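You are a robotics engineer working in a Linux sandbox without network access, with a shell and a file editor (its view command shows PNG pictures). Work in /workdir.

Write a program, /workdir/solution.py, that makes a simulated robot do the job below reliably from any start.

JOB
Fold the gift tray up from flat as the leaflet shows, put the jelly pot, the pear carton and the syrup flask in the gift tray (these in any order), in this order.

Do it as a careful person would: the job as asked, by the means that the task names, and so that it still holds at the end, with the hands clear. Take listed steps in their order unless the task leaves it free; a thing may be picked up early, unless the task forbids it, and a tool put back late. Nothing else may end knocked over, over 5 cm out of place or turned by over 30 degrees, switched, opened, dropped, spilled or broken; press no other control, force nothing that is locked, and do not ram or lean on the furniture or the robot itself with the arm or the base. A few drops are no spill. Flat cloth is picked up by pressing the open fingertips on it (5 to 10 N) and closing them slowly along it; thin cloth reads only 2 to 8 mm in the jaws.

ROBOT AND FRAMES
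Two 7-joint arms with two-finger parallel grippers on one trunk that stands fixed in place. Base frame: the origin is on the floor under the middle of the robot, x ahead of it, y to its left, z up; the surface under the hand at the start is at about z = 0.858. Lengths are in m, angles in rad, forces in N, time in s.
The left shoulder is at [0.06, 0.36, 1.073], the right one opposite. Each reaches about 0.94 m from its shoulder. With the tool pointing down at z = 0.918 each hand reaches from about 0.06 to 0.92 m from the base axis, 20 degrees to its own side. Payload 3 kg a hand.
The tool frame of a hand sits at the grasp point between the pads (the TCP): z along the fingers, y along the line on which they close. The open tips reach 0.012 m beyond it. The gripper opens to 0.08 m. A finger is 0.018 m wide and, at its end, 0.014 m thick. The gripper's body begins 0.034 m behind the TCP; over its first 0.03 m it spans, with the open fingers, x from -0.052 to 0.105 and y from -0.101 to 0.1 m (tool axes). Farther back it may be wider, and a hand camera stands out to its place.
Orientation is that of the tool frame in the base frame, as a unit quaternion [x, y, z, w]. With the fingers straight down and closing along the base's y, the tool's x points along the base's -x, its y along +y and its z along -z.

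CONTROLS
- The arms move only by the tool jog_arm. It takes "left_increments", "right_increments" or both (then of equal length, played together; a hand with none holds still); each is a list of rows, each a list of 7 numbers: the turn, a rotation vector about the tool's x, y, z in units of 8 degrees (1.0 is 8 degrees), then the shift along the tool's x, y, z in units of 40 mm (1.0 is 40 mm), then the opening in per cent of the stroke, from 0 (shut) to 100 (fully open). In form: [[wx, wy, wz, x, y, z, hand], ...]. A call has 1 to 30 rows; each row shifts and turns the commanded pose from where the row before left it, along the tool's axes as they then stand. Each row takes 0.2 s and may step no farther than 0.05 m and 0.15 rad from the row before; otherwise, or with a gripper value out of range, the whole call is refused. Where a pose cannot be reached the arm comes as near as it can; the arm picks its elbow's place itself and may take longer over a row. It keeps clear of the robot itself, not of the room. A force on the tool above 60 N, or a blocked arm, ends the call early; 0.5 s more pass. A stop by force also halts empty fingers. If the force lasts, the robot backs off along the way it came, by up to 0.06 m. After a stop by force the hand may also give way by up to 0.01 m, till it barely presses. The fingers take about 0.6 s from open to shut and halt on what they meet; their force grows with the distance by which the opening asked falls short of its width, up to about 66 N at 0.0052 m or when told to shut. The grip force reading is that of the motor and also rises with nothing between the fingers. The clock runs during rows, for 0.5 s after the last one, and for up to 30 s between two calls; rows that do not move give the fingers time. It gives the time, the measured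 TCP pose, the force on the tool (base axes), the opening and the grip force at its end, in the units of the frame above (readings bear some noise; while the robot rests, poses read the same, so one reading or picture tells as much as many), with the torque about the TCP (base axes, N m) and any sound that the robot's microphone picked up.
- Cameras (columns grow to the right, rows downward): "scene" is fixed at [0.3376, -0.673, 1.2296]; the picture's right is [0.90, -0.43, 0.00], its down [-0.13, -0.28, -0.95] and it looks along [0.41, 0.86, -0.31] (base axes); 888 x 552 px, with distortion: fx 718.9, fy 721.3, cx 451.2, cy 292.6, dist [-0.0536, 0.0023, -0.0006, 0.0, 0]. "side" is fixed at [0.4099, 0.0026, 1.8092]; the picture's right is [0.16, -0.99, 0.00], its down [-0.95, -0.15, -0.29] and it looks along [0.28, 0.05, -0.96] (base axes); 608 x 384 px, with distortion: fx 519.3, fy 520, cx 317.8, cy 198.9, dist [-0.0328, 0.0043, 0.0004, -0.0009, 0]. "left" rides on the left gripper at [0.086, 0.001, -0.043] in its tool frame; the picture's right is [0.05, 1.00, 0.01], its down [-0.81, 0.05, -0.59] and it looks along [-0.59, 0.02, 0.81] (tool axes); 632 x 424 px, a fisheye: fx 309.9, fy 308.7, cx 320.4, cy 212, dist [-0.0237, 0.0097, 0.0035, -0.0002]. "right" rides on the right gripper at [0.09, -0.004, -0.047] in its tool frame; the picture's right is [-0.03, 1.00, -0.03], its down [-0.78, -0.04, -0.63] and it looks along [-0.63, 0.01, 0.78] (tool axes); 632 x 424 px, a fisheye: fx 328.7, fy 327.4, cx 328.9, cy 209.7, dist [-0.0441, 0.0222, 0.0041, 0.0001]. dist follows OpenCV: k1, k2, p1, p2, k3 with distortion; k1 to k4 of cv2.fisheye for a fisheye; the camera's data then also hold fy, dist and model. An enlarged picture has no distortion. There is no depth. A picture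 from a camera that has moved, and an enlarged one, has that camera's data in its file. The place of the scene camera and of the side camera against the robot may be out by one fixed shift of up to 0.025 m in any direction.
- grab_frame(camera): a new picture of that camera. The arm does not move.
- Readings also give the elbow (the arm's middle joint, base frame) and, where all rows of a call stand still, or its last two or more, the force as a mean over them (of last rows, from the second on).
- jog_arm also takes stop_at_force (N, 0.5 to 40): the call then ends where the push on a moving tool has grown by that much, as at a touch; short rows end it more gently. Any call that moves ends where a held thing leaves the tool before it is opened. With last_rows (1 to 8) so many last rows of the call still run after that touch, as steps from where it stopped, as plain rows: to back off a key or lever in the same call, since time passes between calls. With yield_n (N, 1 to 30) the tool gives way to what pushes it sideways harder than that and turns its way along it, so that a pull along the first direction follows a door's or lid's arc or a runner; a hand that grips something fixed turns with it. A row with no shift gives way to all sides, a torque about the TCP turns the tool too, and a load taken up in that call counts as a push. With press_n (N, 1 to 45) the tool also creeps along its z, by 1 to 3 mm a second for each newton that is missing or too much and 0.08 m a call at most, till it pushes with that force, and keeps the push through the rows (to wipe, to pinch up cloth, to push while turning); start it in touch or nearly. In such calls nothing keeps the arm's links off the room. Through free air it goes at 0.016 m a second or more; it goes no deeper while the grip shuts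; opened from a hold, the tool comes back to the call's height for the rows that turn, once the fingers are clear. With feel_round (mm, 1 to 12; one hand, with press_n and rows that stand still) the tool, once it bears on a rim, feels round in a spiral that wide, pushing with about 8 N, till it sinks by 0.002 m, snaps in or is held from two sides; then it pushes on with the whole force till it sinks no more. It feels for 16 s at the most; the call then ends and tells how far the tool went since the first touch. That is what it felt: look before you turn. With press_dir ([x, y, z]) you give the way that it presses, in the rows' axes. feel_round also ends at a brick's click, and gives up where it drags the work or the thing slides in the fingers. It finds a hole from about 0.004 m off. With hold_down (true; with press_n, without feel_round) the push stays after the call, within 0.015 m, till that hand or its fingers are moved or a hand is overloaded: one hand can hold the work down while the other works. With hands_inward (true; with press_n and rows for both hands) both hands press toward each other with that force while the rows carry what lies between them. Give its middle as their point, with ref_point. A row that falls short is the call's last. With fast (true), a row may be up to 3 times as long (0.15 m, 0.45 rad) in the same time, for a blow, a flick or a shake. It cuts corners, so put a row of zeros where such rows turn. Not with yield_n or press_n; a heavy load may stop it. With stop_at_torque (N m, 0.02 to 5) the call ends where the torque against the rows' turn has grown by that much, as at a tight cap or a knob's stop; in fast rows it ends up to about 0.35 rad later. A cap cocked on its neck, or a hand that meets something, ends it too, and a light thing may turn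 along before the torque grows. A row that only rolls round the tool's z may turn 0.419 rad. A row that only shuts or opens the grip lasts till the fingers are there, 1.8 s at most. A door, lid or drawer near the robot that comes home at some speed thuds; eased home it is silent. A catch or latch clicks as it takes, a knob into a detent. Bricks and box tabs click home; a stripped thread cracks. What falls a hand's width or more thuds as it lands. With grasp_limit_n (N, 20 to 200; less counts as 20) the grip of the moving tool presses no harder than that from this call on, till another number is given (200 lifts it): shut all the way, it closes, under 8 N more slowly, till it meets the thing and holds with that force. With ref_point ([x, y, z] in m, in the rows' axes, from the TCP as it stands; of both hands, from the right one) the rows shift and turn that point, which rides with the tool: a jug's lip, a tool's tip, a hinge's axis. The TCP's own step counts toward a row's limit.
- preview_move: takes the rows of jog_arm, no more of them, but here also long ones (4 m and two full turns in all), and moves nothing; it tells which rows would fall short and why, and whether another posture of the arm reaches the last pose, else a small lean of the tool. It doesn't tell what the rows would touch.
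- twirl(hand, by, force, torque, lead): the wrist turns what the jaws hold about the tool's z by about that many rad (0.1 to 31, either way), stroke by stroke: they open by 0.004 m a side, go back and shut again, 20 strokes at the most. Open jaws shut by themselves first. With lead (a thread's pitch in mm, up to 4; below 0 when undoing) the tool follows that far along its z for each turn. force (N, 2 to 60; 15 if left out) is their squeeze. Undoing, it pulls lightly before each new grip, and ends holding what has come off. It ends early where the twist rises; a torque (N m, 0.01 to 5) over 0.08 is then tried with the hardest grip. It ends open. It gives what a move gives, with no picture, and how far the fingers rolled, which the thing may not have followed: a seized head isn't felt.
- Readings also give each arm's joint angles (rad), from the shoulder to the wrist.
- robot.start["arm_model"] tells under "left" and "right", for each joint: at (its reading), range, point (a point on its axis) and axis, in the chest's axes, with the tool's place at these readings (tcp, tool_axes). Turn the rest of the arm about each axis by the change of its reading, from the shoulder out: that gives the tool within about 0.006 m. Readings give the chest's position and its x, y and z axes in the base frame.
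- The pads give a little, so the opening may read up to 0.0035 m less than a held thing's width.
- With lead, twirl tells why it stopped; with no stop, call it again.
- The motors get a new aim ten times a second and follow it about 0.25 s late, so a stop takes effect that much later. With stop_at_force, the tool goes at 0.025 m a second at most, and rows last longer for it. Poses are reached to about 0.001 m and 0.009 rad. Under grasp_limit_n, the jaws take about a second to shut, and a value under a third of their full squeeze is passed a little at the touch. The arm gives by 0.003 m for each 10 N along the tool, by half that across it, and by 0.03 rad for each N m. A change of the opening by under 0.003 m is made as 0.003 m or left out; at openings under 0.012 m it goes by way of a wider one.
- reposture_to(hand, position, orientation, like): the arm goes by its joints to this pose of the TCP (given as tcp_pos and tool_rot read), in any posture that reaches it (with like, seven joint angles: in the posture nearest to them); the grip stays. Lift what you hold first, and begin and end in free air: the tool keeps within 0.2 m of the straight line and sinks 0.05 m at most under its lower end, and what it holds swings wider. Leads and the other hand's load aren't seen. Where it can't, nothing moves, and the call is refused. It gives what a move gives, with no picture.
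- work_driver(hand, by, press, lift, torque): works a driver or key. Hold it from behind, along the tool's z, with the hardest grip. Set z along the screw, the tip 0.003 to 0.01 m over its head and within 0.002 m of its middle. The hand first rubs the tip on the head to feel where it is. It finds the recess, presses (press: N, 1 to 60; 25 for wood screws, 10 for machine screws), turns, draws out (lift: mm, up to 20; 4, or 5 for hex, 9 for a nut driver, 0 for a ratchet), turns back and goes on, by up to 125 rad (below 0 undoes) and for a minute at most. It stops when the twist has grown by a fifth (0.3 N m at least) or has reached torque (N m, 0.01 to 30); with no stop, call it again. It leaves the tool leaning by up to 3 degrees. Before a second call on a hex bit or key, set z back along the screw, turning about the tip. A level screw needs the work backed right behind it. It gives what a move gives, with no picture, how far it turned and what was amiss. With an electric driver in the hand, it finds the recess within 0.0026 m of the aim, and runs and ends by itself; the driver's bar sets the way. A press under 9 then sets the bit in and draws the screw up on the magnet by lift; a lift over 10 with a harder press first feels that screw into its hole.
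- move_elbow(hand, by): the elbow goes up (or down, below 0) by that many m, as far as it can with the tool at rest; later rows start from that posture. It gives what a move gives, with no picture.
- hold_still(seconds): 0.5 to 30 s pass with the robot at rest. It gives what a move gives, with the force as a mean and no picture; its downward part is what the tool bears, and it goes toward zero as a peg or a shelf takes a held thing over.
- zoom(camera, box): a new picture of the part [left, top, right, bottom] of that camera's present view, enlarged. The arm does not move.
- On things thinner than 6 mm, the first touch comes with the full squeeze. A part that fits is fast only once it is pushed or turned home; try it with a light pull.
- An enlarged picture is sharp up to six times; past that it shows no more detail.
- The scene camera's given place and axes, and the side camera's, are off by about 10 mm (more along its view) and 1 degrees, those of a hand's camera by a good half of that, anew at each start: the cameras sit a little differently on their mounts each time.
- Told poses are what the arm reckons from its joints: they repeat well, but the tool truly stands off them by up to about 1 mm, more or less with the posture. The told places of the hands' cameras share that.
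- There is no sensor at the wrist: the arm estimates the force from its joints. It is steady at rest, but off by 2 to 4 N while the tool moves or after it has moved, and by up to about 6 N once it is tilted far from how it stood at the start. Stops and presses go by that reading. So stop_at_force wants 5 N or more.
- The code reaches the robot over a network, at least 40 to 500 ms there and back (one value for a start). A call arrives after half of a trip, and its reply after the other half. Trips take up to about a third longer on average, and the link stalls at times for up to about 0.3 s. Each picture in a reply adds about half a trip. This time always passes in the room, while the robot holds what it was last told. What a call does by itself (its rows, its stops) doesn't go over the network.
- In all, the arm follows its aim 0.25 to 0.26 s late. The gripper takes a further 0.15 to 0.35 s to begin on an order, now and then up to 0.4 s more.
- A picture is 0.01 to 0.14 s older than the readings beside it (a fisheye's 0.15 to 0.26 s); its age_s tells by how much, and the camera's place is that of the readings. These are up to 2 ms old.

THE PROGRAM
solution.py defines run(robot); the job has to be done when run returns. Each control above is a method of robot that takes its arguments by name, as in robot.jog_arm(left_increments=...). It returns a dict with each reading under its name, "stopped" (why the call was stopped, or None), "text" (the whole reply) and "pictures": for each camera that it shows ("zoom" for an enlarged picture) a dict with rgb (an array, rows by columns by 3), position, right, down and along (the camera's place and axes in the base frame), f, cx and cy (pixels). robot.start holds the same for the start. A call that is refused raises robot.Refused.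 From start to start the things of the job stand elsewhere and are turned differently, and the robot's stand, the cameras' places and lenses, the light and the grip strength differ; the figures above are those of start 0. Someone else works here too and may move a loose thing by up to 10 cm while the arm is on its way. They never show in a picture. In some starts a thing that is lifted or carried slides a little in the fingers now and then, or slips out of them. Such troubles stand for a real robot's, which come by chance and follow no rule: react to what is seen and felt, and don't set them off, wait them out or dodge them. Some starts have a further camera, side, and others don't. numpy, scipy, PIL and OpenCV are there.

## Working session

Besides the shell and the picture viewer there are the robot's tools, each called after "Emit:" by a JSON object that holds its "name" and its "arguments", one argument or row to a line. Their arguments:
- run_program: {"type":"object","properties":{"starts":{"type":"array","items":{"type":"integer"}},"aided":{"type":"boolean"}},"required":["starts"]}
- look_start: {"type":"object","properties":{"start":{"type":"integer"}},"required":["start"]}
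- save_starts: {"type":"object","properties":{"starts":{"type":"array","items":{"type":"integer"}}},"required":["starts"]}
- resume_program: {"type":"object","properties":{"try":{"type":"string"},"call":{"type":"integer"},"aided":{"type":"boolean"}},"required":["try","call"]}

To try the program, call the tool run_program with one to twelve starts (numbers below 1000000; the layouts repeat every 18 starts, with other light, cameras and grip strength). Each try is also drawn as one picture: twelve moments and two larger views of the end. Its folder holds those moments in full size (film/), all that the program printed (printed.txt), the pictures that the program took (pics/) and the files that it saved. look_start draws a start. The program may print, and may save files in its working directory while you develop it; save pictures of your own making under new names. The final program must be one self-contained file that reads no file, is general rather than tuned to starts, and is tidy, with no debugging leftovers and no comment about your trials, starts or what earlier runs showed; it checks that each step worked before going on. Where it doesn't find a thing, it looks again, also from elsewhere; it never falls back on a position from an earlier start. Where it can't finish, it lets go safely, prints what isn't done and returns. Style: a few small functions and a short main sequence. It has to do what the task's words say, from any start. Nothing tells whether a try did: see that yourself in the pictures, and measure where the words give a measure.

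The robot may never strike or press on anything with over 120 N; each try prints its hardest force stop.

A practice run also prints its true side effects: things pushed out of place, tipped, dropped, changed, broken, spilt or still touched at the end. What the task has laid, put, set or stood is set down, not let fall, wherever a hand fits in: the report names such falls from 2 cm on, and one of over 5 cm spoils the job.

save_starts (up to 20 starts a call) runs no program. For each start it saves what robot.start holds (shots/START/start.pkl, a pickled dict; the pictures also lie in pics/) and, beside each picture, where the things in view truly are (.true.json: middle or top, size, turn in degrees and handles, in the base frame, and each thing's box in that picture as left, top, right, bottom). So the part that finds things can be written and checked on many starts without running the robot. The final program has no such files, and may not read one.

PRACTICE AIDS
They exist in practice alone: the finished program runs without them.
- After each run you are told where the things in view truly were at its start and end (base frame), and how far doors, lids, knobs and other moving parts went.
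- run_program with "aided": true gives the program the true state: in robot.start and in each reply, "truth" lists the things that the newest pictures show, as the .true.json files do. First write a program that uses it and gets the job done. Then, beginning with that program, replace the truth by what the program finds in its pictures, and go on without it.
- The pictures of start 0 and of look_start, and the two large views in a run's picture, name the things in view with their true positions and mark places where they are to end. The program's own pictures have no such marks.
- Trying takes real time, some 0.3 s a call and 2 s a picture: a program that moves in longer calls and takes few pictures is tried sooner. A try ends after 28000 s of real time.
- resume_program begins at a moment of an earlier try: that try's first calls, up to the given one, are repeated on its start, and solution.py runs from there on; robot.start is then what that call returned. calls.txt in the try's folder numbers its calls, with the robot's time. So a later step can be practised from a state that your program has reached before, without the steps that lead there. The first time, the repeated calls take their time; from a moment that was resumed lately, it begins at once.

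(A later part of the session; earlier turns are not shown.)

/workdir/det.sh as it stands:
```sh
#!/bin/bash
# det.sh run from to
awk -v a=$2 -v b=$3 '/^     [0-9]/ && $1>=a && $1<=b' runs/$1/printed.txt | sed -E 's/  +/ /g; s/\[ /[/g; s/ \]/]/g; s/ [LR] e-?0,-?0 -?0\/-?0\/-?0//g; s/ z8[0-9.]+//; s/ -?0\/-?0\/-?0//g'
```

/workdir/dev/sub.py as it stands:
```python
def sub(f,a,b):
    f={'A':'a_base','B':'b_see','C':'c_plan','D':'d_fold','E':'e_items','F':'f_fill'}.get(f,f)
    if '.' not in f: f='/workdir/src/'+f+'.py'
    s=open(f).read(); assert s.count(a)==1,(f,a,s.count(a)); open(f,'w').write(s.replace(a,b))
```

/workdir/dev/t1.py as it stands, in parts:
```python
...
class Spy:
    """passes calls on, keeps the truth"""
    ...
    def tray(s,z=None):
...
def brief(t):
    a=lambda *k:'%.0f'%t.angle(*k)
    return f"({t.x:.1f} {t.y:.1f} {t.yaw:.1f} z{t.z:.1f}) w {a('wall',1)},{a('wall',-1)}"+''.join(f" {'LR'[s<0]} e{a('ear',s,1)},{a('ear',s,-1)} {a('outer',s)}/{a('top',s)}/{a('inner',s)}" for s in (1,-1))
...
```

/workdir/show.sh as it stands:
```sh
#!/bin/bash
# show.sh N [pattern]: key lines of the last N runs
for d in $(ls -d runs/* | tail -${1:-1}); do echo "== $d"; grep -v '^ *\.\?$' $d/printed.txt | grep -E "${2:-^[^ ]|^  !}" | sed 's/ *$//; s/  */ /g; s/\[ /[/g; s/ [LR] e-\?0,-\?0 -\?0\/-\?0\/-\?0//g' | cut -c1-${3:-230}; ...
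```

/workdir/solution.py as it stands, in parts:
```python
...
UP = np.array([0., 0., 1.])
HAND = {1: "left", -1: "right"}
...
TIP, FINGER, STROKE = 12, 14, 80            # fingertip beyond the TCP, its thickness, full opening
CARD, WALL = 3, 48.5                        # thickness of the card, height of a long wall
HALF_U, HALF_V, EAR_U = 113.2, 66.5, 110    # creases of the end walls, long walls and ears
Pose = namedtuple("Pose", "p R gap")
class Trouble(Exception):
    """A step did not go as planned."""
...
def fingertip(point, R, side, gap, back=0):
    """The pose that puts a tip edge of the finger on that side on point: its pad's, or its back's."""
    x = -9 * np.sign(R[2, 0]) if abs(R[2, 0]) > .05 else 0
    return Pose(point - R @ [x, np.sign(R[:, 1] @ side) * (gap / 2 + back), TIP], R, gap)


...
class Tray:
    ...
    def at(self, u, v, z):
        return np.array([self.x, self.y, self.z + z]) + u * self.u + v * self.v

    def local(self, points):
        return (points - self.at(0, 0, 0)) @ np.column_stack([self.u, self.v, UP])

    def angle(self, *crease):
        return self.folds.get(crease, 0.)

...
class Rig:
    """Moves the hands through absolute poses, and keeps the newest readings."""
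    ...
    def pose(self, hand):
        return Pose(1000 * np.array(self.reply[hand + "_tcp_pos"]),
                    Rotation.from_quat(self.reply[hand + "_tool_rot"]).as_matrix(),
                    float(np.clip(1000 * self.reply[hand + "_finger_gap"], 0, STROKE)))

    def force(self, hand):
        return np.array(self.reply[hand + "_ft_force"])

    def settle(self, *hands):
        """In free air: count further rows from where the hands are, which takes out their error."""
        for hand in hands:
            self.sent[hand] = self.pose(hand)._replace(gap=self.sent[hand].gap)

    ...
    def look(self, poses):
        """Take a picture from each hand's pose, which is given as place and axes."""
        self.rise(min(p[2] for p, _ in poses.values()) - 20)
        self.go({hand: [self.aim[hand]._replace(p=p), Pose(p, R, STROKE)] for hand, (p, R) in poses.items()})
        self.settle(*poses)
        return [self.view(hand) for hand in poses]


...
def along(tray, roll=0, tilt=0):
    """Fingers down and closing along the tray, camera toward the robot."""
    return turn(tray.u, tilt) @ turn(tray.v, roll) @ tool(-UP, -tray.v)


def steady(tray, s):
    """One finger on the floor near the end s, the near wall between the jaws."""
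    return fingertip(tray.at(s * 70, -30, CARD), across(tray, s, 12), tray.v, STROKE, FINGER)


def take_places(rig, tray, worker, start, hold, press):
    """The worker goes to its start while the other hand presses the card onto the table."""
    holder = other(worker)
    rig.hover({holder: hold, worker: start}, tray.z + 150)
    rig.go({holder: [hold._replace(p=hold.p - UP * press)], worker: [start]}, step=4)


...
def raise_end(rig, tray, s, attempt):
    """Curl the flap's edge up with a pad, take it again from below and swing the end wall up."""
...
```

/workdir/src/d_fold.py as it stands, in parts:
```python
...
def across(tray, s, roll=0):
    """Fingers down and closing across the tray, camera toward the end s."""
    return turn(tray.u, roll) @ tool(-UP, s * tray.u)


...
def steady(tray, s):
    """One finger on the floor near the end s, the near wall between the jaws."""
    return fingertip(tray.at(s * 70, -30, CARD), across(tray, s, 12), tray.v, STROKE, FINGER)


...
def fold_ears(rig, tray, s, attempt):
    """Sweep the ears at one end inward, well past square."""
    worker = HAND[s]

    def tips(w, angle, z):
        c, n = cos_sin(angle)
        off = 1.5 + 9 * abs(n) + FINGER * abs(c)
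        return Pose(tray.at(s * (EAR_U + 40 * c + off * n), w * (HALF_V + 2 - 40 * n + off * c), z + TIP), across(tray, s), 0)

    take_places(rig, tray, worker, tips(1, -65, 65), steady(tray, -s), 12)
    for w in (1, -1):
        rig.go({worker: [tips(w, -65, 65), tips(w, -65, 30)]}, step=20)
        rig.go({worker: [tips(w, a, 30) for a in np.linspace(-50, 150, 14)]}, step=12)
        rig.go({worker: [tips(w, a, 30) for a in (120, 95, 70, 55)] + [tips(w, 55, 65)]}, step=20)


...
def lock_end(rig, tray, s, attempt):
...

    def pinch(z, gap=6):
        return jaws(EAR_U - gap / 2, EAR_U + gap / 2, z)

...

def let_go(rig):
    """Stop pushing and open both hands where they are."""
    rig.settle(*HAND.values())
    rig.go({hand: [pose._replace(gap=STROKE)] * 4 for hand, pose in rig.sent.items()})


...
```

```bash
cd /workdir && ./det.sh 065_start10 0 99 | cut -c1-200; echo; ./det.sh 056_start2 95 116 | cut -c1-200
```

```text
 3 l[202.3 -0.1 97.6] F[1.7 -0.4 0.5] g0 r[-70.2 -80.3 46.5] F[-0.7 -2.1 -0.4] g80 (502.0 193.0 2.0) w 0,77 L e78,76 33/1/37 R e76,76
 4 l[201.8 -0.6 76.8] F[0.4 -0.3 1.6] g0 r[-69.9 -80.1 23.1] F[-7.4 -8.2 23.1] g79 (502.0 193.0 2.0) w 0,77 L e78,76 33/1/37 R e76,76
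 5 l[174.7 -0.5 76.5] F[0.8 -0.4 0.6] g0 r[-69.9 -80.1 23.] F[-7.2 -8.2 23.] g79 (502.0 193.0 2.0) w 0,77 L e78,76 37/4/46 R e76,76
 6 l[159.1 0.2 84.5] F[2.5 -0.4 2.1] g20 r[-69.8 -80.1 23.] F[-7. -7.9 22.6] g79 (502.0 193.0 2.0) w 0,76 L e79,78 53/6/56 R e76,76
 7 l[147.3 0.2 86.6] F[4.5 2. 1.1] g40 r[-69.8 -80. 23.] F[-6.8 -8. 22.7] g79 (502.0 193.0 2.0) w 0,75 L e84,83 69/8/58 R e76,76
 8 l[134.5 0.2 82.5] F[2.9 -0.2 3.9] g50 r[-69.8 -80. 23.] F[-6.6 -7.7 22.6] g79 (502.0 193.0 2.0) w 0,75 L e87,87 82/8/63 R e76,76
 9 l[116.9 0.4 74.6] F[4.6 -1.2 3.3] g43 r[-70.1 -79.7 23.] F[-6.4 -7.7 22.4] g79 (501.8 193.4 2.0) w 78,75 L e104,101 93/11/67 R e76,76
 10 l[103.8 0.4 68.2] F[5.3 -0.6 3.6] g52 r[-70.1 -79.7 23.] F[-6.7 -7.6 22.7] g79 (501.8 193.4 2.0) w 78,75 L e112,108 95/14/74 R e76,76
 11 l[103.4 0.2 61.7] F[7.9 -8.6 25.2] g48 r[-70.1 -79.8 23.] F[-5.8 -6.5 21.6] g79 (501.8 193.4 2.0) w 78,76 L e108,105 94/16/84 R e76,76
 12 l[102.4 0.5 59.8] F[5.5 -18.3 49.8] g45 r[-70.1 -79.8 23.] F[-4.8 -4.9 20.6] g79 (501.8 193.4 2.0) w 78,77 L e108,104 94/17/86 R e76,76
 13 l[102.8 0.6 58.9] F[6.2 -17.6 48.1] g45 r[-70.1 -80. 23.] F[-4.8 -5. 20.8] g79 (502.0 193.4 2.0) w 79,78 L e107,103 93/18/88 R e76,76
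 14 l[98.8 1.4 57.2] F[-0.2 -15. 47.3] g34 r[-70.1 -79.9 23.] F[-4.5 -5. 20.8] g79 (502.0 193.4 2.0) w 80,78 L e104,100 93/14/96 R e76,76
 15 l[99.6 1.1 55.9] F[2.3 -13.6 44.] g33 r[-70.1 -80.1 23.] F[-4.8 -5.1 20.9] g79 (502.2 193.4 2.0) w 81,79 L e102,99 92/14/100 R e76,76
 16 l[101.7 0.9 36.7] F[-4.3 0.8 7.7] g26 r[-70.6 -79.8 23.] F[-5.1 -6.5 20.9] g79 (502.2 194.2 2.0) w 82,81 L e90,90 90/23/125 R e76,76
 18 l[102.4 1.6 35.6] F[-4.4 0.4 0.4] g25 r[-69.9 -78.7 23.2] F[-7.3 -9.9 25.3] g78 (501.6 194.2 2.2) w 82,82 L e90,90 90/25/126 R e76,76
 19 l[107.1 1.6 34.4] F[-3.5 -2.3 3.1] g13 r[-70.2 -79.2 23.1] F[-6.6 -9.4 24.2] g79 (501.8 195.0 2.4) w 82,82 L e90,90 91/43/126 R e76,76
 20 l[108.9 1.5 33.1] F[0.7 -0.2 1.1] g9 r[-70.1 -79. 23.1] F[-6.9 -9.6 24.2] g79 (501.8 195.0 2.4) w 83,83 L e90,90 91/54/124 R e76,76
 21 l[109.2 1.5 32.9] F[1.2 0.2 0.5] g9 r[-70.1 -79. 23.1] F[-6.8 -9.5 24.2] g79 (501.8 195.0 2.4) w 83,83 L e90,90 91/56/122 R e76,76
 22 l[109.2 1.5 32.8] F[1.1 0. 0.3] g9 r[-70.1 -79. 23.1] F[-6.8 -9.5 24.2] g79 (501.8 195.0 2.4) w 83,83 L e90,90 91/57/122 R e76,76
 23 l[109.2 1.5 32.8] F[1.2 0.3 0.5] g9 r[-70.1 -79. 23.1] F[-6.8 -9.5 24.2] g79 (501.8 195.0 2.4) w 83,83 L e90,90 91/57/122 R e76,76
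 24 l[109.6 1.7 32.7] F[4.7 -13.7 34.5] g9 r[-70.1 -79. 23.2] F[-5.7 -7.8 23.] g79 (501.8 195.0 2.4) w 83,83 L e90,90 90/60/120 R e76,76
 25 l[109.5 1.6 31.7] F[5.2 -15.5 49.9] g9 r[-70.1 -79.3 23.2] F[-4.9 -7. 22.3] g79 (502.0 195.0 2.4) w 83,83 L e90,90 90/61/118 R e76,76
 26 l[109.5 1.8 31.4] F[1.3 1.7 1.] g9 r[-70. -79.1 23.1] F[-6.7 -9.4 24.2] g79 (502.0 195.0 2.4) w 83,83 L e90,90 90/62/118 R e76,76
 27 l[108.8 0.8 31.6] F[-0.1 -1.1 0.2] g80 r[-70. -79.1 23.1] F[-6.5 -9.1 24.] g79 (502.0 195.0 2.4) w 83,83 L e82,82 52/33/73 R e76,76
 28 l[108.8 0.8 31.6] F[0. -1.2 0.4] g80 r[-70. -79. 23.1] F[-6.3 -9. 24.] g79 (502.0 195.0 2.4) w 83,83 L e82,82 52/33/73 R e76,76
 29 l[108.8 0.8 31.6] F[0.1 -1.1 0.1] g80 r[-70. -79. 23.1] F[-6.3 -9. 24.] g79 (502.0 195.0 2.4) w 83,83 L e82,82 52/33/73 R e76,76
 30 l[108.8 0.6 31.7] F[-0.1 -1.2 0.4] g80 r[-70. -79.2 23.1] F[-6.3 -8.9 23.9] g79 (502.2 195.0 2.4) w 83,83 L e82,82 52/33/73 R e76,76
 31 l[108.8 0.6 31.7] F[0.1 -1. 0.3] g80 r[-69.9 -79.1 23.] F[-6.2 -9. 24.] g79 (502.2 195.0 2.4) w 83,83 L e82,82 52/33/73 R e76,76

 95 l[162.7 -0.6 56.1] F[7.3 0.2 7.5] g57 r[-69.8 -80.3 22.2] F[-3.7 -6.5 22.] g78 (505.0 200.2 -0.3) w 85,82 L e76,77 -0/20/41 R e78,76
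 96 l[84.8 -1.2 82.2] F[1.3 -0.1 2.2] g34 r[-69.7 -80.3 22.2] F[-3.1 -5.6 21.4] g78 (505.2 200.2 -0.3) w 82,81 L e85,85 68/19/67 R e78,76
 97 l[162.4 -0.2 123.4] F[-0.1 0.6 1.2] g34 r[-69.4 -80.9 22.3] F[-2.7 -5.5 21.5] g79 (505.6 200.2 -0.2) w 82,81 L e76,77 31/8/34 R e78,76
 98 l[162.1 -0.6 150.1] F[-1. 0.1 0.7] g34 r[-70.4 -80.6 151.] F[0.9 -0.1 -0.3] g80 (505.2 200.2 -0.3) w 82,81 L e76,77 31/8/34 R e78,76
 99 l[139.5 -0.5 171.1] F[0.2 -0.4 0.3] g80 r[-139.9 1.7 169.6] F[-0.8 -0.5 0.2] g80 (505.2 200.2 -0.3) w 82,81 L e76,77 31/8/34 R e78,76
 102 l[202.6 0. 96.2] F[1.4 0.6 1.] g0 r[-71. -81.2 45.6] F[1.3 -0.1 0.2] g80 (505.2 200.2 -0.3) w 82,81 L e76,77 31/8/34 R e78,76
 103 l[201.2 -2.4 76.7] F[0.7 0.3 0.6] g0 r[-69.7 -79.2 22.3] F[-6.6 -6.5 21.2] g78 (505.8 200.4 -0.7) w 82,81 L e76,77 31/8/34 R e78,76
 104 l[103.5 -1.4 68.6] F[2.7 0.9 2.8] g52 r[-69.5 -79.5 22.2] F[-5.7 -6.2 20.8] g78 (506.2 200.4 -0.7) w 82,81 L e92,91 91/22/69 R e78,76
 105 l[109.7 -0.8 32.8] F[2.6 0.1 3.6] g10 r[-69.2 -79.6 22.2] F[-4.5 -5.2 20.2] g79 (506.2 200.8 -0.3) w 83,83 L e90,90 91/54/123 R e78,76
 106 l[110.3 0.3 28.6] F[3.2 -5.4 25.3] g9 r[-68.9 -80.1 22.3] F[-3.8 -4.2 19.5] g79 (506.4 200.8 -0.2) w 83,83 L e90,90 90/60/119 R e78,76
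 107 l[110. 1.3 21.3] F[4.4 -1.7 25.9] g9 r[-68.9 -80. 22.3] F[-3.9 -4.2 19.6] g79 (506.4 200.8 -0.2) w 83,83 L e90,90 90/61/118 R e78,76
 108 l[109.9 1.4 20.1] F[5.8 -3. 33.1] g9 r[-68.9 -80. 22.3] F[-3.8 -3.9 19.4] g79 (506.4 200.8 -0.2) w 84,84 L e90,90 90/62/117 R e78,76
 109 l[110.2 1.6 19.7] F[5.9 -5.9 39.4] g9 r[-68.9 -80.1 22.3] F[-3.5 -3.4 19.2] g79 (506.4 200.8 -0.2) w 84,84 L e90,90 90/68/112 R e78,76
 110 l[110.1 2.1 18.3] F[5.4 -8.3 43.2] g10 r[-68.9 -80.1 22.3] F[-3.1 -3.2 19.] g79 (506.4 200.8 -0.2) w 84,84 L e90,90 90/80/101 R e78,76
 111 l[110. 1.8 17.6] F[5.1 -10.3 48.2] g10 r[-68.9 -80.3 22.3] F[-3.1 -2.7 18.6] g79 (506.6 200.8 -0.2) w 87,87 L e90,90 90/84/96 R e78,76
 112 l[109. -0.6 18.2] F[0.2 -1.4 5.3] g80 r[-68.9 -79.6 22.2] F[-4.4 -5. 20.1] g79 (505.8 201.0 -0.0) w 88,88 L e90,90 89/83/96 R e78,76
 113 l[108.1 -1.9 150.8] F[0.2 -0.1 -0.4] g80 r[-69.9 -78.7 151.1] F[0.5 0.6 -0.4] g80 (506.2 201.2 -0.0) w 88,88 L e90,90 89/83/96 R e78,76
 114 l[139.1 -0.4 170.6] F[0.1 1.3 -0.3] g80 r[-141. 0.6 170.2] F[0.5 0.2 0.8] g80 (506.2 201.2 -0.0) w 88,88 L e90,90 89/83/96 R e78,76
```

```bash
cd /workdir && cat >> dev/t1.py <<'EOF'
def endlog(rig,spy,s,split=1):
    go=rig.go; h=HAND[s]
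    def one(paths,*a,**k):
        r=go(paths,*a,**k); t=spy.tray(); q=rig.pose(h); p=t.local(q.p); F=rig.force(h)@np.c_[s*t.u,t.v,UP]; A=lambda *k:'%.0f'%t.angle(*k)
        print(f"E{spy.n} {s*p[0]-q.gap/2:.0f}..{s*p[0]+q.gap/2:.0f} z{p[2]-12:.1f} F{F[0]:.0f},{F[1]:.0f},{F[2]:.0f} g{q.gap:.1f}/{rig.reply[h+'_grasp_force']:.0f} e{A('ear',s,1)},{A('ear',s,-1)} {A('outer',s)}/{A('top',s)}/{A('inner',s)}"); return r
    def go2(paths,*a,**k):
        if split and list(paths)==[h]:
            p=paths[h]; i=0
            while i<len(p):
                j=i+1
                while j<len(p) and np.allclose(p[j].p,p[i].p) and p[j].gap==p[i].gap: j+=1
                r=one({h:p[i:j]},*a,**k); i=j
                if r: break
            return r
        return one(paths,*a,**k)
    rig.go=go2
    return go
EOF
cat > dev/t3.py <<'EOF'
def lock_end(rig, tray, s, attempt):
    worker = HAND[s]
    def back(u, z, gap):
        return fingertip(tray.at(s * u, 0, z), along(tray), -s * tray.u, gap, FINGER)
    def jaws(inner, outer, z, tilt=4):
        return Pose(tray.at(s * (inner + outer) / 2, 0, z + TIP), along(tray, 0, tilt), outer - inner)
    def pinch(z, gap=9):
        return jaws(EAR_U - gap / 2, EAR_U + gap / 2, z)
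    rig.clicked = False
    take_places(rig, tray, worker, back(188, 64, 0), steady(tray, -s), 14)
    rig.go({worker: [back(160, 64, 0), back(135, 72, 20), back(113, 74, 40), back(95, 70, 50), back(80, 62, 44),
                     jaws(78, 130, 56, 0)]}, step=7)
    rig.go({worker: [jaws(83, 130, 52, 0), jaws(87, 129, 46, 0), jaws(89,128,37,0), *[jaws(89, 128, 28, 0)] * 2, *[jaws(90, 119, 25)] * 2,
                     *[jaws(93, 118, 20)] * 2, jaws(96,118,13), *[pinch(13)] * 5]}, step=4)
    for z in (6, 2, -1, -4, -6, -8, -10, -12, -14):
        if rig.force(worker)[2] < (43 if rig.clicked else 48):
            rig.go({worker: [pinch(z)]}, step=2)
    z = tray.local(rig.pose(worker).p)[2] - TIP - 1
    rig.go({worker: [pinch(z)] + [pinch(z, STROKE)] * 5}, step=4)
def run(robot):
    spy=Spy(robot); rig=Rig(spy); spy.grab_frame(camera='left'); spy.grab_frame(camera='right'); t=spy.tray(); t.z+=.8
    endlog(rig,spy,1)
    try:
        lock_end(rig,t,1,0)
    except Trouble as e: print('TROUBLE',e)
    finally: print(' '*3000+'.')
EOF
cat src/*.py dev/t1.py dev/t3.py > solution.py
```

```text
(no output)
```

Emit:
{"name": "resume_program", "arguments": {
  "try": "064_start10",
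  "call": 98,
  "aided": true
}}

```text
start 10: the program ran to its end; ended at 264 s after 31 calls; force stops 0; side effects: gift tray is still touched; gift tray left roll is still touched; picture: runs/066_start10/film.png
truly, at the start (base frame, m): gift tray middle [0.682, 0.187, 0.858], turned -47.0 degrees; jelly pot middle [0.66, -0.145, 0.899], turned 43.0 degrees; gift tray inside top [0.685, 0.19, 0.86], turned -47.0 degrees; pear carton middle [0.743, -0.127, 0.909], turned 28.0 degrees; syrup flask middle [0.815, -0.097, 0.936], turned -27.0 degrees; gift tray left front ear middle [0.521, 0.228, 0.858], turned to 0.0 degrees (shut 90.0, open 0.0); gift tray left inner wall middle [0.551, 0.327, 0.858], turned to 0.0 degrees (shut 90.0, open 0.0); gift tray left wall top middle [0.569, 0.308, 0.858], turned to 0.0 degrees (shut 90.0, open 0.0); gift tray left outer wall middle [0.588, 0.288, 0.858], turned to 0.0 degrees (shut 90.0, open 0.0); gift tray right board middle [0.733, -0.128, 0.863], turned -73.0 degrees; hazelnut cup middle [0.644, -0.336, 0.894], turned -71.0 degrees; gift tray left back ear middle [0.652, 0.35, 0.858], turned to 0.0 degrees (shut 90.0, open 0.0); juice glass middle [0.581, 0.504, 0.899], turned 97.0 degrees; gift tray right front ear middle [0.712, 0.025, 0.858], turned to 0.0 degrees (shut 90.0, open 0.0); gift tray front wall middle [0.615, 0.125, 0.858], turned to 0.0 degrees (shut 90.0, open 0.0); gift tray back wall middle [0.748, 0.249, 0.858], turned to 0.0 degrees (shut 90.0, open 0.0)
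truly, at the end (base frame, m): gift tray middle [0.502, 0.194, 0.858], turned -88.0 degrees; jelly pot middle [0.66, -0.145, 0.899], turned 43.0 degrees; gift tray inside top [0.506, 0.194, 0.86], turned -88.0 degrees; pear carton middle [0.743, -0.127, 0.909], turned 28.0 degrees; syrup flask middle [0.815, -0.097, 0.936], turned -27.0 degrees; gift tray left inner wall middle [0.498, 0.301, 0.883], turned to 89.9 degrees (shut 90.0, open 0.0); gift tray left outer wall middle [0.498, 0.307, 0.882], turned to 89.4 degrees (shut 90.0, open 0.0); gift tray left wall top middle [0.498, 0.304, 0.906], turned to 89.8 degrees (shut 90.0, open 0.0); gift tray left back ear middle [0.536, 0.306, 0.882], turned to 89.6 degrees (shut 90.0, open 0.0); gift tray left front ear middle [0.46, 0.303, 0.882], turned to 89.6 degrees (shut 90.0, open 0.0); gift tray right front ear middle [0.468, 0.076, 0.882], turned to 76.3 degrees (shut 90.0, open 0.0); gift tray front wall middle [0.435, 0.191, 0.882], turned to 87.8 degrees (shut 90.0, open 0.0); gift tray right outer wall middle [0.508, 0.057, 0.858], turned to 0.1 degrees (shut 90.0, open 0.0); gift tray right wall top middle [0.509, 0.029, 0.858], turned to 0.0 degrees (shut 90.0, open 0.0); gift tray right back ear middle [0.546, 0.078, 0.882], turned to 75.6 degrees (shut 90.0, open 0.0); gift tray back wall middle [0.57, 0.197, 0.882], turned to 87.9 degrees (shut 90.0, open 0.0)
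truly, parts that move: gift tray left front ear turns from 90 (shut) to 0 (open) degrees: 0 at the start, 0 to 107.6 on the way, 89.6 at the end; gift tray left inner wall turns from 90 (shut) to 0 (open) degrees: 0 at the start, 0 to 123.3 on the way, 89.9 at the end; gift tray left wall top turns from 90 (shut) to 0 (open) degrees: 0 at the start, 0 to 91.1 on the way, 89.8 at the end; gift tray left outer wall turns from 90 (shut) to 0 (open) degrees: 0 at the start, 0 to 94.6 on the way, 89.4 at the end; gift tray left back ear turns from 90 (shut) to 0 (open) degrees: 0 at the start, 0 to 111.8 on the way, 89.6 at the end; gift tray right front ear turns from 90 (shut) to 0 (open) degrees: 0 at the start, 0 to 76.3 on the way, 76.3 at the end; gift tray front wall turns from 90 (shut) to 0 (open) degrees: 0 at the start, 0 to 87.8 on the way, 87.8 at the end; gift tray back wall turns from 90 (shut) to 0 (open) degrees: 0 at the start, 0 to 87.9 on the way, 87.9 at the end
                                                                                                                                                                                                                                                                                                                                                                                                                                                                                                                                                                                                                                                                                                                                                                                                                                                                                                                                                                                                                                                                                                                                                                                                                                                                                                                                                                                                                                                              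                                                                                                                                                                                                                                                                                                                                                                                                                                                                                                                                                                                                                                                                                                                                                                                                                                                                                                                                                                                                                                                                                                                                    .
```

```bash
cd /workdir && ./show.sh 1 . 120
```

```text
== runs/066_start10
E3 202..202 z85.5 F2,-0,1 g0.0/32 e78,76 33/1/37
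E4 202..202 z64.8 F1,-1,2 g0.0/33 e78,76 33/1/37
E5 175..175 z64.8 F0,-0,0 g0.0/33 e78,76 37/3/46
E6 149..169 z72.9 F3,2,1 g19.9/0 e79,77 52/7/56
E7 127..167 z74.9 F2,3,1 g39.8/0 e84,83 68/8/59
E8 109..159 z70.9 F0,-1,3 g49.6/0 e87,87 82/8/63
E9 95..138 z63.6 F5,1,3 g43.5/0 e100,98 92/11/67
E10 79..130 z56.8 F5,-2,5 g51.2/0 e112,108 95/14/73
E11 82..129 z53.8 F2,-1,5 g47.1/0 e96,95 92/14/83
E12 86..128 z48.4 F-0,-1,5 g42.2/0 e89,89 89/13/99
E13 87..126 z43.4 F-1,-3,16 g39.3/0 e90,90 90/13/107
E14 88..127 z39.5 F2,-9,28 g38.9/0 e92,92 91/20/108
E15 88..117 z36.6 F3,-6,26 g28.9/0 e92,92 91/27/108
E16 90..115 z33.1 F-0,-7,29 g25.0/1 e92,92 91/34/108
E17 92..114 z22.5 F-4,-1,18 g22.4/2 e89,89 89/46/110
E18 105..114 z17.1 F3,2,7 g9.2/29 e90,90 91/55/123
E19 104..114 z15.7 F6,-2,21 g9.9/8 e90,90 90/58/120
E20 105..114 z10.2 F6,-0,17 g9.5/6 e90,90 90/59/120
 ! 21 stopped in row 2 (left hand): the held thing left the tool; the commanded pose is now the measured one
E22 105..114 z9.0 F7,-4,24 g9.5/4 e90,90 90/63/116
E23 105..114 z8.7 F9,-3,28 g9.9/6 e90,90 90/66/113
E24 104..114 z8.1 F9,-6,33 g10.2/7 e90,90 90/69/110
E25 104..114 z7.7 F7,-7,38 g10.4/8 e90,90 90/73/106
E26 104..114 z6.8 F8,-9,41 g10.7/10 e90,90 90/80/100
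 ! 27 heard: click, click
E27 103..114 z6.4 F8,-10,43 g10.9/10 e90,90 90/83/97
E28 104..115 z5.5 F8,-11,46 g10.5/8 e90,90 89/91/90
 ! 29 stopped in row 5 (left hand): the held thing left the tool; the commanded pose is now the measured one
E30 105..114 z6.1 F3,6,3 g9.5/5 e90,90 90/91/90
E31 70..149 z6.2 F2,2,4 g79.6/0 e90,90 89/90/90
```

```bash
cd /workdir && cat > dev/t3.py <<'EOF'
def run(robot):
    spy=Spy(robot); rig=Rig(spy); spy.grab_frame(camera='left'); spy.grab_frame(camera='right'); t=spy.tray(); t.z+=.8
    def el(tag):
        print(tag,*[f"{h[0]} {1000*np.array(rig.reply[h+'_elbow'])} {np.degrees(rig.reply[h+'_joint angles']).round()}" for h in HAND.values()])
    try:
        print(list(rig.reply))
        el('start')
        rig.reply=spy.move_elbow(hand='left',by=.3); el('up'); print(rig.reply['text'][-300:])
        go=rig.go
        def go2(*a,**k):
            try: return go(*a,**k)
            finally: el(spy.n)
        rig.go=go2
        raise_end(rig,t,1,0)
    except Trouble as e: print('TROUBLE',e)
    finally: print(' '*3000+'.')
EOF
cat src/*.py dev/t1.py dev/t3.py > solution.py
```

```text
(no output)
```

Emit:
{"name": "resume_program", "arguments": {
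  "try": "064_start4",
  "call": 118,
  "aided": true
}}

```text
start 4: the program ran to its end; ended at 303 s after 8 calls; force stops 0; side effects: gift tray is still touched; gift tray right inner is still touched; picture: runs/067_start4/film.png
truly, at the start (base frame, m): gift tray middle [0.735, 0.206, 0.857], turned 65.0 degrees; jelly pot middle [0.551, -0.071, 0.899], turned -104.0 degrees; gift tray inside top [0.732, 0.208, 0.859], turned 65.0 degrees; pear carton middle [0.633, -0.087, 0.912], turned -139.0 degrees; syrup flask middle [0.704, -0.12, 0.931], turned -46.0 degrees; hazelnut cup middle [0.58, -0.33, 0.893], turned -176.0 degrees; gift tray right board middle [0.627, -0.096, 0.862], turned -106.0 degrees; gift tray back wall middle [0.653, 0.244, 0.857], turned to 0.0 degrees (shut 90.0, open 0.0); gift tray right back ear middle [0.713, 0.37, 0.857], turned to 0.0 degrees (shut 90.0, open 0.0); juice glass middle [0.744, 0.541, 0.898], turned 78.0 degrees; gift tray right outer wall middle [0.794, 0.331, 0.857], turned to 0.0 degrees (shut 90.0, open 0.0); gift tray right wall top middle [0.805, 0.355, 0.857], turned to 0.0 degrees (shut 90.0, open 0.0); gift tray left back ear middle [0.596, 0.118, 0.857], turned to 0.0 degrees (shut 90.0, open 0.0); gift tray right inner wall middle [0.816, 0.38, 0.857], turned to 0.0 degrees (shut 90.0, open 0.0); oat cup middle [0.598, -0.469, 0.893], turned -160.0 degrees; gift tray left inner wall middle [0.654, 0.032, 0.857], turned to 0.0 degrees (shut 90.0, open 0.0)
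truly, at the end (base frame, m): gift tray middle [0.529, 0.304, 0.857], turned 78.0 degrees; jelly pot middle [0.551, -0.071, 0.899], turned -104.0 degrees; gift tray inside top [0.525, 0.304, 0.859], turned 78.0 degrees; pear carton middle [0.633, -0.087, 0.912], turned -139.0 degrees; syrup flask middle [0.704, -0.12, 0.931], turned -46.0 degrees; gift tray right inner wall middle [0.559, 0.447, 0.909], turned to 70.4 degrees (shut 90.0, open 0.0); gift tray right wall top middle [0.561, 0.456, 0.886], turned to 14.5 degrees (shut 90.0, open 0.0); gift tray right outer wall middle [0.557, 0.434, 0.87], turned to 33.6 degrees (shut 90.0, open 0.0); gift tray left back ear middle [0.466, 0.199, 0.883], turned to 78.8 degrees (shut 90.0, open 0.0); gift tray right back ear middle [0.514, 0.426, 0.883], turned to 77.6 degrees (shut 90.0, open 0.0); gift tray right front ear middle [0.592, 0.409, 0.882], turned to 77.8 degrees (shut 90.0, open 0.0); gift tray back wall middle [0.462, 0.318, 0.881], turned to 84.3 degrees (shut 90.0, open 0.0); gift tray left outer wall middle [0.5, 0.169, 0.857], turned to 0.0 degrees (shut 90.0, open 0.0); gift tray left wall top middle [0.495, 0.142, 0.857], turned to 0.0 degrees (shut 90.0, open 0.0); gift tray left front ear middle [0.544, 0.181, 0.882], turned to 76.5 degrees (shut 90.0, open 0.0); gift tray left inner wall middle [0.489, 0.116, 0.857], turned to 0.0 degrees (shut 90.0, open 0.0)
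truly, parts that move: gift tray back wall turns from 90 (shut) to 0 (open) degrees: 0 at the start, -0.1 to 161 on the way, 84.3 at the end; gift tray right back ear turns from 90 (shut) to 0 (open) degrees: 0 at the start, -78.6 to 151.1 on the way, 77.6 at the end; gift tray right outer wall turns from 90 (shut) to 0 (open) degrees: 0 at the start, -0.1 to 33.6 on the way, 33.6 at the end; gift tray right wall top turns from 90 (shut) to 0 (open) degrees: 0 at the start, -0.1 to 14.5 on the way, 14.5 at the end; gift tray left back ear turns from 90 (shut) to 0 (open) degrees: 0 at the start, -78.6 to 153 on the way, 78.8 at the end; gift tray right inner wall turns from 90 (shut) to 0 (open) degrees: 0 at the start, 0 to 70.4 on the way, 70.4 at the end; gift tray left inner wall turns from 90 (shut) to 0 (open) degrees: 0 at the start, 0 to 0 on the way, 0 at the end; gift tray left wall top turns from 90 (shut) to 0 (open) degrees: 0 at the start, 0 to 0 on the way, 0 at the end
                                                                                                                                                                                                                                                                                                                                                                                                                                                                                                                                                                                                                                                                                                                                                                                                                                                                                                                                                                                                                                                                                                                                                                                                                                                                                                                                                                                                                                                       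                                                                                                                                                                                                                                                                                                                                                                                                                                                                                                                                                                                                                                                                                                                                                                                                                                                                                                                                                                                                                                                                                                                                           .
```

```bash
cd /workdir && ./show.sh 1 . 320
```

```text
== runs/067_start4
['stopped', 'text', 'time', 'left_tcp_pos', 'left_tool_rot', 'left_ft_force', 'left_wrist_torque', 'left_finger_gap', 'left_grasp_force', 'left_joint angles', 'left_elbow', 'right_tcp_pos', 'right_tool_rot', 'right_ft_force', 'right_wrist_torque', 'right_finger_gap', 'right_grasp_force', 'right_joint angles', 'right_el
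start l [98.8 465.9 1378.9] [-114. 19. 107. 131. -22. 57. -94.] r [181.9 -183.1 1319. ] [60. 27. -12. 88. 6. 66. -31.]
up l [108.1 385. 1394.9] [-159. 6. 150. 132. -4. 54. -108.] r [181.9 -183.1 1319. ] [60. 27. -12. 88. 6. 66. -31.]
_wrist_torque: [-0.06, -0.04, 0.07]
right_finger_gap: 0.08
right_grasp_force: 0.0
right_joint angles: [1.045, 0.466, -0.204, 1.543, 0.106, 1.15, -0.539]
right_elbow: [0.1819, -0.1831, 1.319]
chest position: [-0.0, -0.0002, 1.073]
chest axes: [[1.0, 0.0, 0.0], [0.0, 1.0, 0.0002], [0.0, -0.0002, 1.0]]
4 l [227.9 313. 1349.1] [-142. -21. 127. 130. 30. 42. -49.] r [204.1 -124. 1247. ] [61. 43. -6. 79. 17. 63. -31.]
5 l [243.9 298.9 1335.9] [-142. -26. 127. 130. 36. 41. -52.] r [202.9 -118.9 1239.9] [61. 45. -6. 80. 16. 59. -30.]
6 l [239.8 296.1 1338.2] [-140. -25. 127. 131. 36. 41. -51.] r [202.9 -118.9 1239.9] [61. 45. -6. 80. 16. 59. -30.]
7 l [203. 302. 1361.3] [-130. -18. 118. 133. 28. 42. -43.] r [202.9 -118.9 1239.9] [61. 45. -6. 80. 16. 59. -30.]
 ! 8 left hand out of reach, approached as far as the arm can: row 23 (row 23: the arm would meet the other arm; short by 0.008 m and 0.0 rad)
8 l [170. 335.2 1379. ] [-128. -8. 120. 136. 15. 42. -31.] r [203.1 -118. 1239.8] [61. 45. -6. 80. 16. 59. -30.]
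TROUBLE a pose is out of reach
```

```bash
cd /workdir && python3 - <<'EOF'
import sys; sys.path.insert(0,'dev')
from sub import sub
sub('D','''tray.at(s * 70, -30, CARD), across''','''tray.at(s * 85, -30, CARD), across''')
sub('D','np.linspace(-50, 150, 14)','np.linspace(-50, 157, 14)')
s=open('src/d_fold.py').read()
a=s.index('    def pinch(z, gap=6):'); b=s.index('def let_go')
s=s[:a]+'''    def pinch(z, gap=9):
        return jaws(EAR_U - gap / 2, EAR_U + gap / 2, z)

    rig.clicked = False
    if attempt:
        sweep = [back(175, 36, 0), back(122, 40, 0), back(109, 58, 20), back(92, 58, 40), jaws(98, 138, 54, 0), jaws(90, 132, 49, 0)]
    else:
        sweep = [back(205, 48, 0), back(160, 64, 0), back(135, 72, 20), back(113, 74, 40), back(95, 70, 50),
                 back(80, 62, 44), jaws(78, 130, 56, 0), jaws(83, 130, 52, 0), jaws(87, 129, 46, 0)]
    take_places(rig, tray, worker, sweep[0], steady(tray, -s), 14)
    rig.go({worker: sweep}, step=7)
    # The outer pad keeps off the wall until the step in the finger has passed the wall's top.
    rig.go({worker: [jaws(89, 128, 37, 0), *[jaws(90, 128, 28, 0)] * 2]}, step=4)
    if rig.force(worker)[2] > 42:
        raise Trouble("the inner wall jams")
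    rig.go({worker: [jaws(90, 123, 27), jaws(91, 119, 25), jaws(94, 118, 20), jaws(97, 117, 13), *[pinch(13)] * 5]}, step=3)
    for z in (6, 2, -1, -4, -6, -8, -10, -12, -14, -16):
        if rig.force(worker)[2] < (43 if rig.clicked else 50):
            rig.go({worker: [pinch(z)]}, step=2)
    z = tray.local(rig.pose(worker).p)[2] - TIP - 1
    rig.go({worker: [pinch(z)] + [pinch(z, STROKE)] * 5}, step=4)


'''+s[b:]
open('src/d_fold.py','w').write(s)
EOF
cat > dev/t3.py <<'EOF'
def run(robot):
    spy=Spy(robot); rig=Rig(spy); spy.grab_frame(camera='left'); spy.grab_frame(camera='right'); t=spy.tray(); t.z+=.8
    def el(tag):
        print(tag,rig.reply['time'],*[f"{h[0]} {1000*np.array(rig.reply[h+'_elbow'])} {np.degrees(rig.reply[h+'_joint angles']).round()}" for h in ['left']])
    try:
        el('start')
        rig.reply=spy.reposture_to(hand='left',position=rig.reply['left_tcp_pos'],orientation=rig.reply['left_tool_rot'],like=[0,-.2,0,2.17,0,1.18,-1.5]); el('re'); rig.settle('left')
        raise_end(rig,t,1,0); el('raised')
        rig.look({"left": (t.at(140, 0, 170), across(t, 1)),"right": (t.at(-140, 0, 170), across(t, -1))}); t=spy.tray(t.z); print(brief(t)); el('look')
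        go=endlog(rig,spy,1)
        lock_end(rig,t,1,0); el('locked')
    except Trouble as e: print('TROUBLE',e)
    finally: print(' '*3000+'.')
EOF
cat src/*.py dev/t1.py dev/t3.py > solution.py
```

```text
(no output)
```

Emit:
{"name": "resume_program", "arguments": {
  "try": "064_start4",
  "call": 118,
  "aided": true
}}

```text
start 4: the program ran to its end; ended at 371 s after 42 calls; force stops 0; side effects: gift tray is still touched; gift tray right roll is still touched; picture: runs/068_start4/film.png
truly, at the start (base frame, m): gift tray middle [0.735, 0.206, 0.857], turned 65.0 degrees; jelly pot middle [0.551, -0.071, 0.899], turned -104.0 degrees; gift tray inside top [0.732, 0.208, 0.859], turned 65.0 degrees; pear carton middle [0.633, -0.087, 0.912], turned -139.0 degrees; syrup flask middle [0.704, -0.12, 0.931], turned -46.0 degrees; hazelnut cup middle [0.58, -0.33, 0.893], turned -176.0 degrees; gift tray right board middle [0.627, -0.096, 0.862], turned -106.0 degrees; gift tray back wall middle [0.653, 0.244, 0.857], turned to 0.0 degrees (shut 90.0, open 0.0); gift tray right back ear middle [0.713, 0.37, 0.857], turned to 0.0 degrees (shut 90.0, open 0.0); juice glass middle [0.744, 0.541, 0.898], turned 78.0 degrees; gift tray right outer wall middle [0.794, 0.331, 0.857], turned to 0.0 degrees (shut 90.0, open 0.0); gift tray right wall top middle [0.805, 0.355, 0.857], turned to 0.0 degrees (shut 90.0, open 0.0); gift tray left back ear middle [0.596, 0.118, 0.857], turned to 0.0 degrees (shut 90.0, open 0.0); gift tray right inner wall middle [0.816, 0.38, 0.857], turned to 0.0 degrees (shut 90.0, open 0.0); oat cup middle [0.598, -0.469, 0.893], turned -160.0 degrees; gift tray left inner wall middle [0.654,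 0.032, 0.857], turned to 0.0 degrees (shut 90.0, open 0.0)
truly, at the end (base frame, m): gift tray middle [0.531, 0.307, 0.857], turned 78.0 degrees; jelly pot middle [0.551, -0.071, 0.899], turned -104.0 degrees; gift tray inside top [0.527, 0.308, 0.859], turned 78.0 degrees; pear carton middle [0.633, -0.087, 0.912], turned -139.0 degrees; syrup flask middle [0.704, -0.12, 0.931], turned -46.0 degrees; gift tray right outer wall middle [0.554, 0.418, 0.881], turned to 89.4 degrees (shut 90.0, open 0.0); gift tray right inner wall middle [0.553, 0.411, 0.882], turned to 90.3 degrees (shut 90.0, open 0.0); gift tray right wall top middle [0.553, 0.415, 0.905], turned to 88.9 degrees (shut 90.0, open 0.0); gift tray right front ear middle [0.591, 0.407, 0.881], turned to 89.5 degrees (shut 90.0, open 0.0); gift tray right back ear middle [0.516, 0.422, 0.881], turned to 89.5 degrees (shut 90.0, open 0.0); gift tray left back ear middle [0.47, 0.201, 0.881], turned to 78.8 degrees (shut 90.0, open 0.0); gift tray back wall middle [0.465, 0.32, 0.881], turned to 88.0 degrees (shut 90.0, open 0.0); gift tray left outer wall middle [0.504, 0.172, 0.857], turned to 0.0 degrees (shut 90.0, open 0.0); gift tray left wall top middle [0.498, 0.145, 0.857], turned to 0.0 degrees (shut 90.0, open 0.0); gift tray left front ear middle [0.546, 0.185, 0.881], turned to 76.5 degrees (shut 90.0, open 0.0); gift tray front wall middle [0.597, 0.293, 0.881], turned to 88.0 degrees (shut 90.0, open 0.0)
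truly, parts that move: gift tray back wall turns from 90 (shut) to 0 (open) degrees: 0 at the start, 0 to 88 on the way, 88 at the end; gift tray right back ear turns from 90 (shut) to 0 (open) degrees: 0 at the start, 0 to 90.9 on the way, 89.5 at the end; gift tray right outer wall turns from 90 (shut) to 0 (open) degrees: 0 at the start, -0.1 to 90.6 on the way, 89.4 at the end; gift tray right wall top turns from 90 (shut) to 0 (open) degrees: 0 at the start, 0 to 91.9 on the way, 88.9 at the end; gift tray left back ear turns from 90 (shut) to 0 (open) degrees: 0 at the start, 0 to 78.8 on the way, 78.8 at the end; gift tray right inner wall turns from 90 (shut) to 0 (open) degrees: 0 at the start, 0 to 132.7 on the way, 90.3 at the end; gift tray left inner wall turns from 90 (shut) to 0 (open) degrees: 0 at the start, 0 to 0 on the way, -0 at the end; gift tray left front ear turns from 90 (shut) to 0 (open) degrees: 76.5 at the start, 76.5 to 76.5 on the way, 76.5 at the end
                                                                                                                                                                                                                                                                                                                                                                                                                                                                                                                                                                                                                                                                                                                                                                                                                                                                                                                                                                                                                                                                                                                                                                                                                                                                                                                                                                                                                                                         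                                                                                                                                                                                                                                                                                                                                                                                                                                                                                                                                                                                                                                                                                                                                                                                                                                                                                                                                                                                                                                                                                                                                         .
```

```bash
cd /workdir && ./show.sh 1 . 200
```

```text
== runs/068_start4
start 282.3 l [99.1 465.9 1379.2] [-114. 19. 107. 131. -22. 57. -94.]
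re 288.3 l [110. 377. 1395.1] [8. -6. -17. 132. -2. 54. -109.]
raised 311.3 l [144.9 391.9 1387. ] [-75. 3. 63. 131. 1. 49. -24.]
(529.2 304.0 -12.0 z856.3) w 82,82 L e77,78 34/3/39 R e76,79 0/0/-0
look 317.4 l [122.8 336.9 1392.8] [-64. -8. 54. 131. 8. 54. -117.]
E14 219..219 z69.6 F-1,-1,0 g0.0/20 e77,78 34/3/39
E15 219..219 z49.6 F-0,-1,2 g0.0/20 e77,78 34/3/38
E16 219..219 z49.6 F-0,-1,2 g0.0/19 e77,78 34/3/38
E17 173..173 z65.3 F0,0,0 g0.0/20 e77,78 39/4/44
E18 149..169 z73.6 F0,1,2 g19.7/0 e81,81 55/7/52
E19 127..166 z75.5 F1,0,2 g39.7/0 e86,86 71/8/55
E20 109..158 z72.7 F1,-1,3 g49.3/0 e88,88 84/8/56
E21 93..137 z64.7 F2,-2,4 g44.1/0 e90,90 91/12/66
E22 77..129 z58.0 F2,-2,3 g51.9/0 e91,91 91/14/75
E23 82..129 z54.7 F-0,-1,4 g47.0/0 e89,89 86/14/86
E24 85..127 z48.3 F-1,-1,4 g42.0/0 e88,88 83/14/99
E25 87..127 z40.0 F-3,-1,6 g39.4/1 e88,88 85/13/114
E26 88..127 z31.2 F-2,-1,5 g39.1/0 e89,89 89/13/126
E27 88..122 z29.4 F-4,2,3 g33.6/1 e90,90 89/12/129
E28 90..117 z28.0 F-2,-0,4 g27.8/1 e90,90 90/12/132
E29 91..115 z23.6 F-3,-1,6 g24.1/1 e90,90 90/17/133
 ! 30 stopped in row 3 (left hand): the held thing left the tool; the commanded pose is now the measured one
E31 96..115 z16.6 F1,-0,7 g18.6/4 e90,90 90/36/127
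E32 103..115 z15.5 F5,2,4 g11.6/11 e90,90 91/51/123
E33 105..115 z12.0 F5,-1,14 g10.1/8 e90,90 91/56/121
E34 105..115 z9.2 F4,-2,18 g10.1/6 e90,90 90/58/120
E35 105..115 z8.8 F3,-4,25 g9.9/7 e90,90 90/61/118
E36 105..115 z8.0 F2,-8,28 g10.4/7 e90,90 90/69/110
 ! 37 heard: click, click
E37 105..115 z7.0 F2,-6,31 g10.7/8 e90,90 90/81/98
E38 104..115 z6.1 F3,-7,34 g11.3/6 e90,90 89/88/93
E39 104..115 z5.7 F1,-10,38 g11.3/6 e90,90 89/91/89
E40 104..115 z5.6 F1,-12,44 g11.0/6 e90,90 89/92/89
E41 105..115 z6.1 F6,2,4 g10.4/7 e90,90 90/90/89
E42 70..150 z6.2 F-2,-0,3 g80.0/0 e90,90 89/89/90
locked 370.4 l [196.2 451. 1354.9] [-56. 18. 48. 135. -25. 39. -0.]
```

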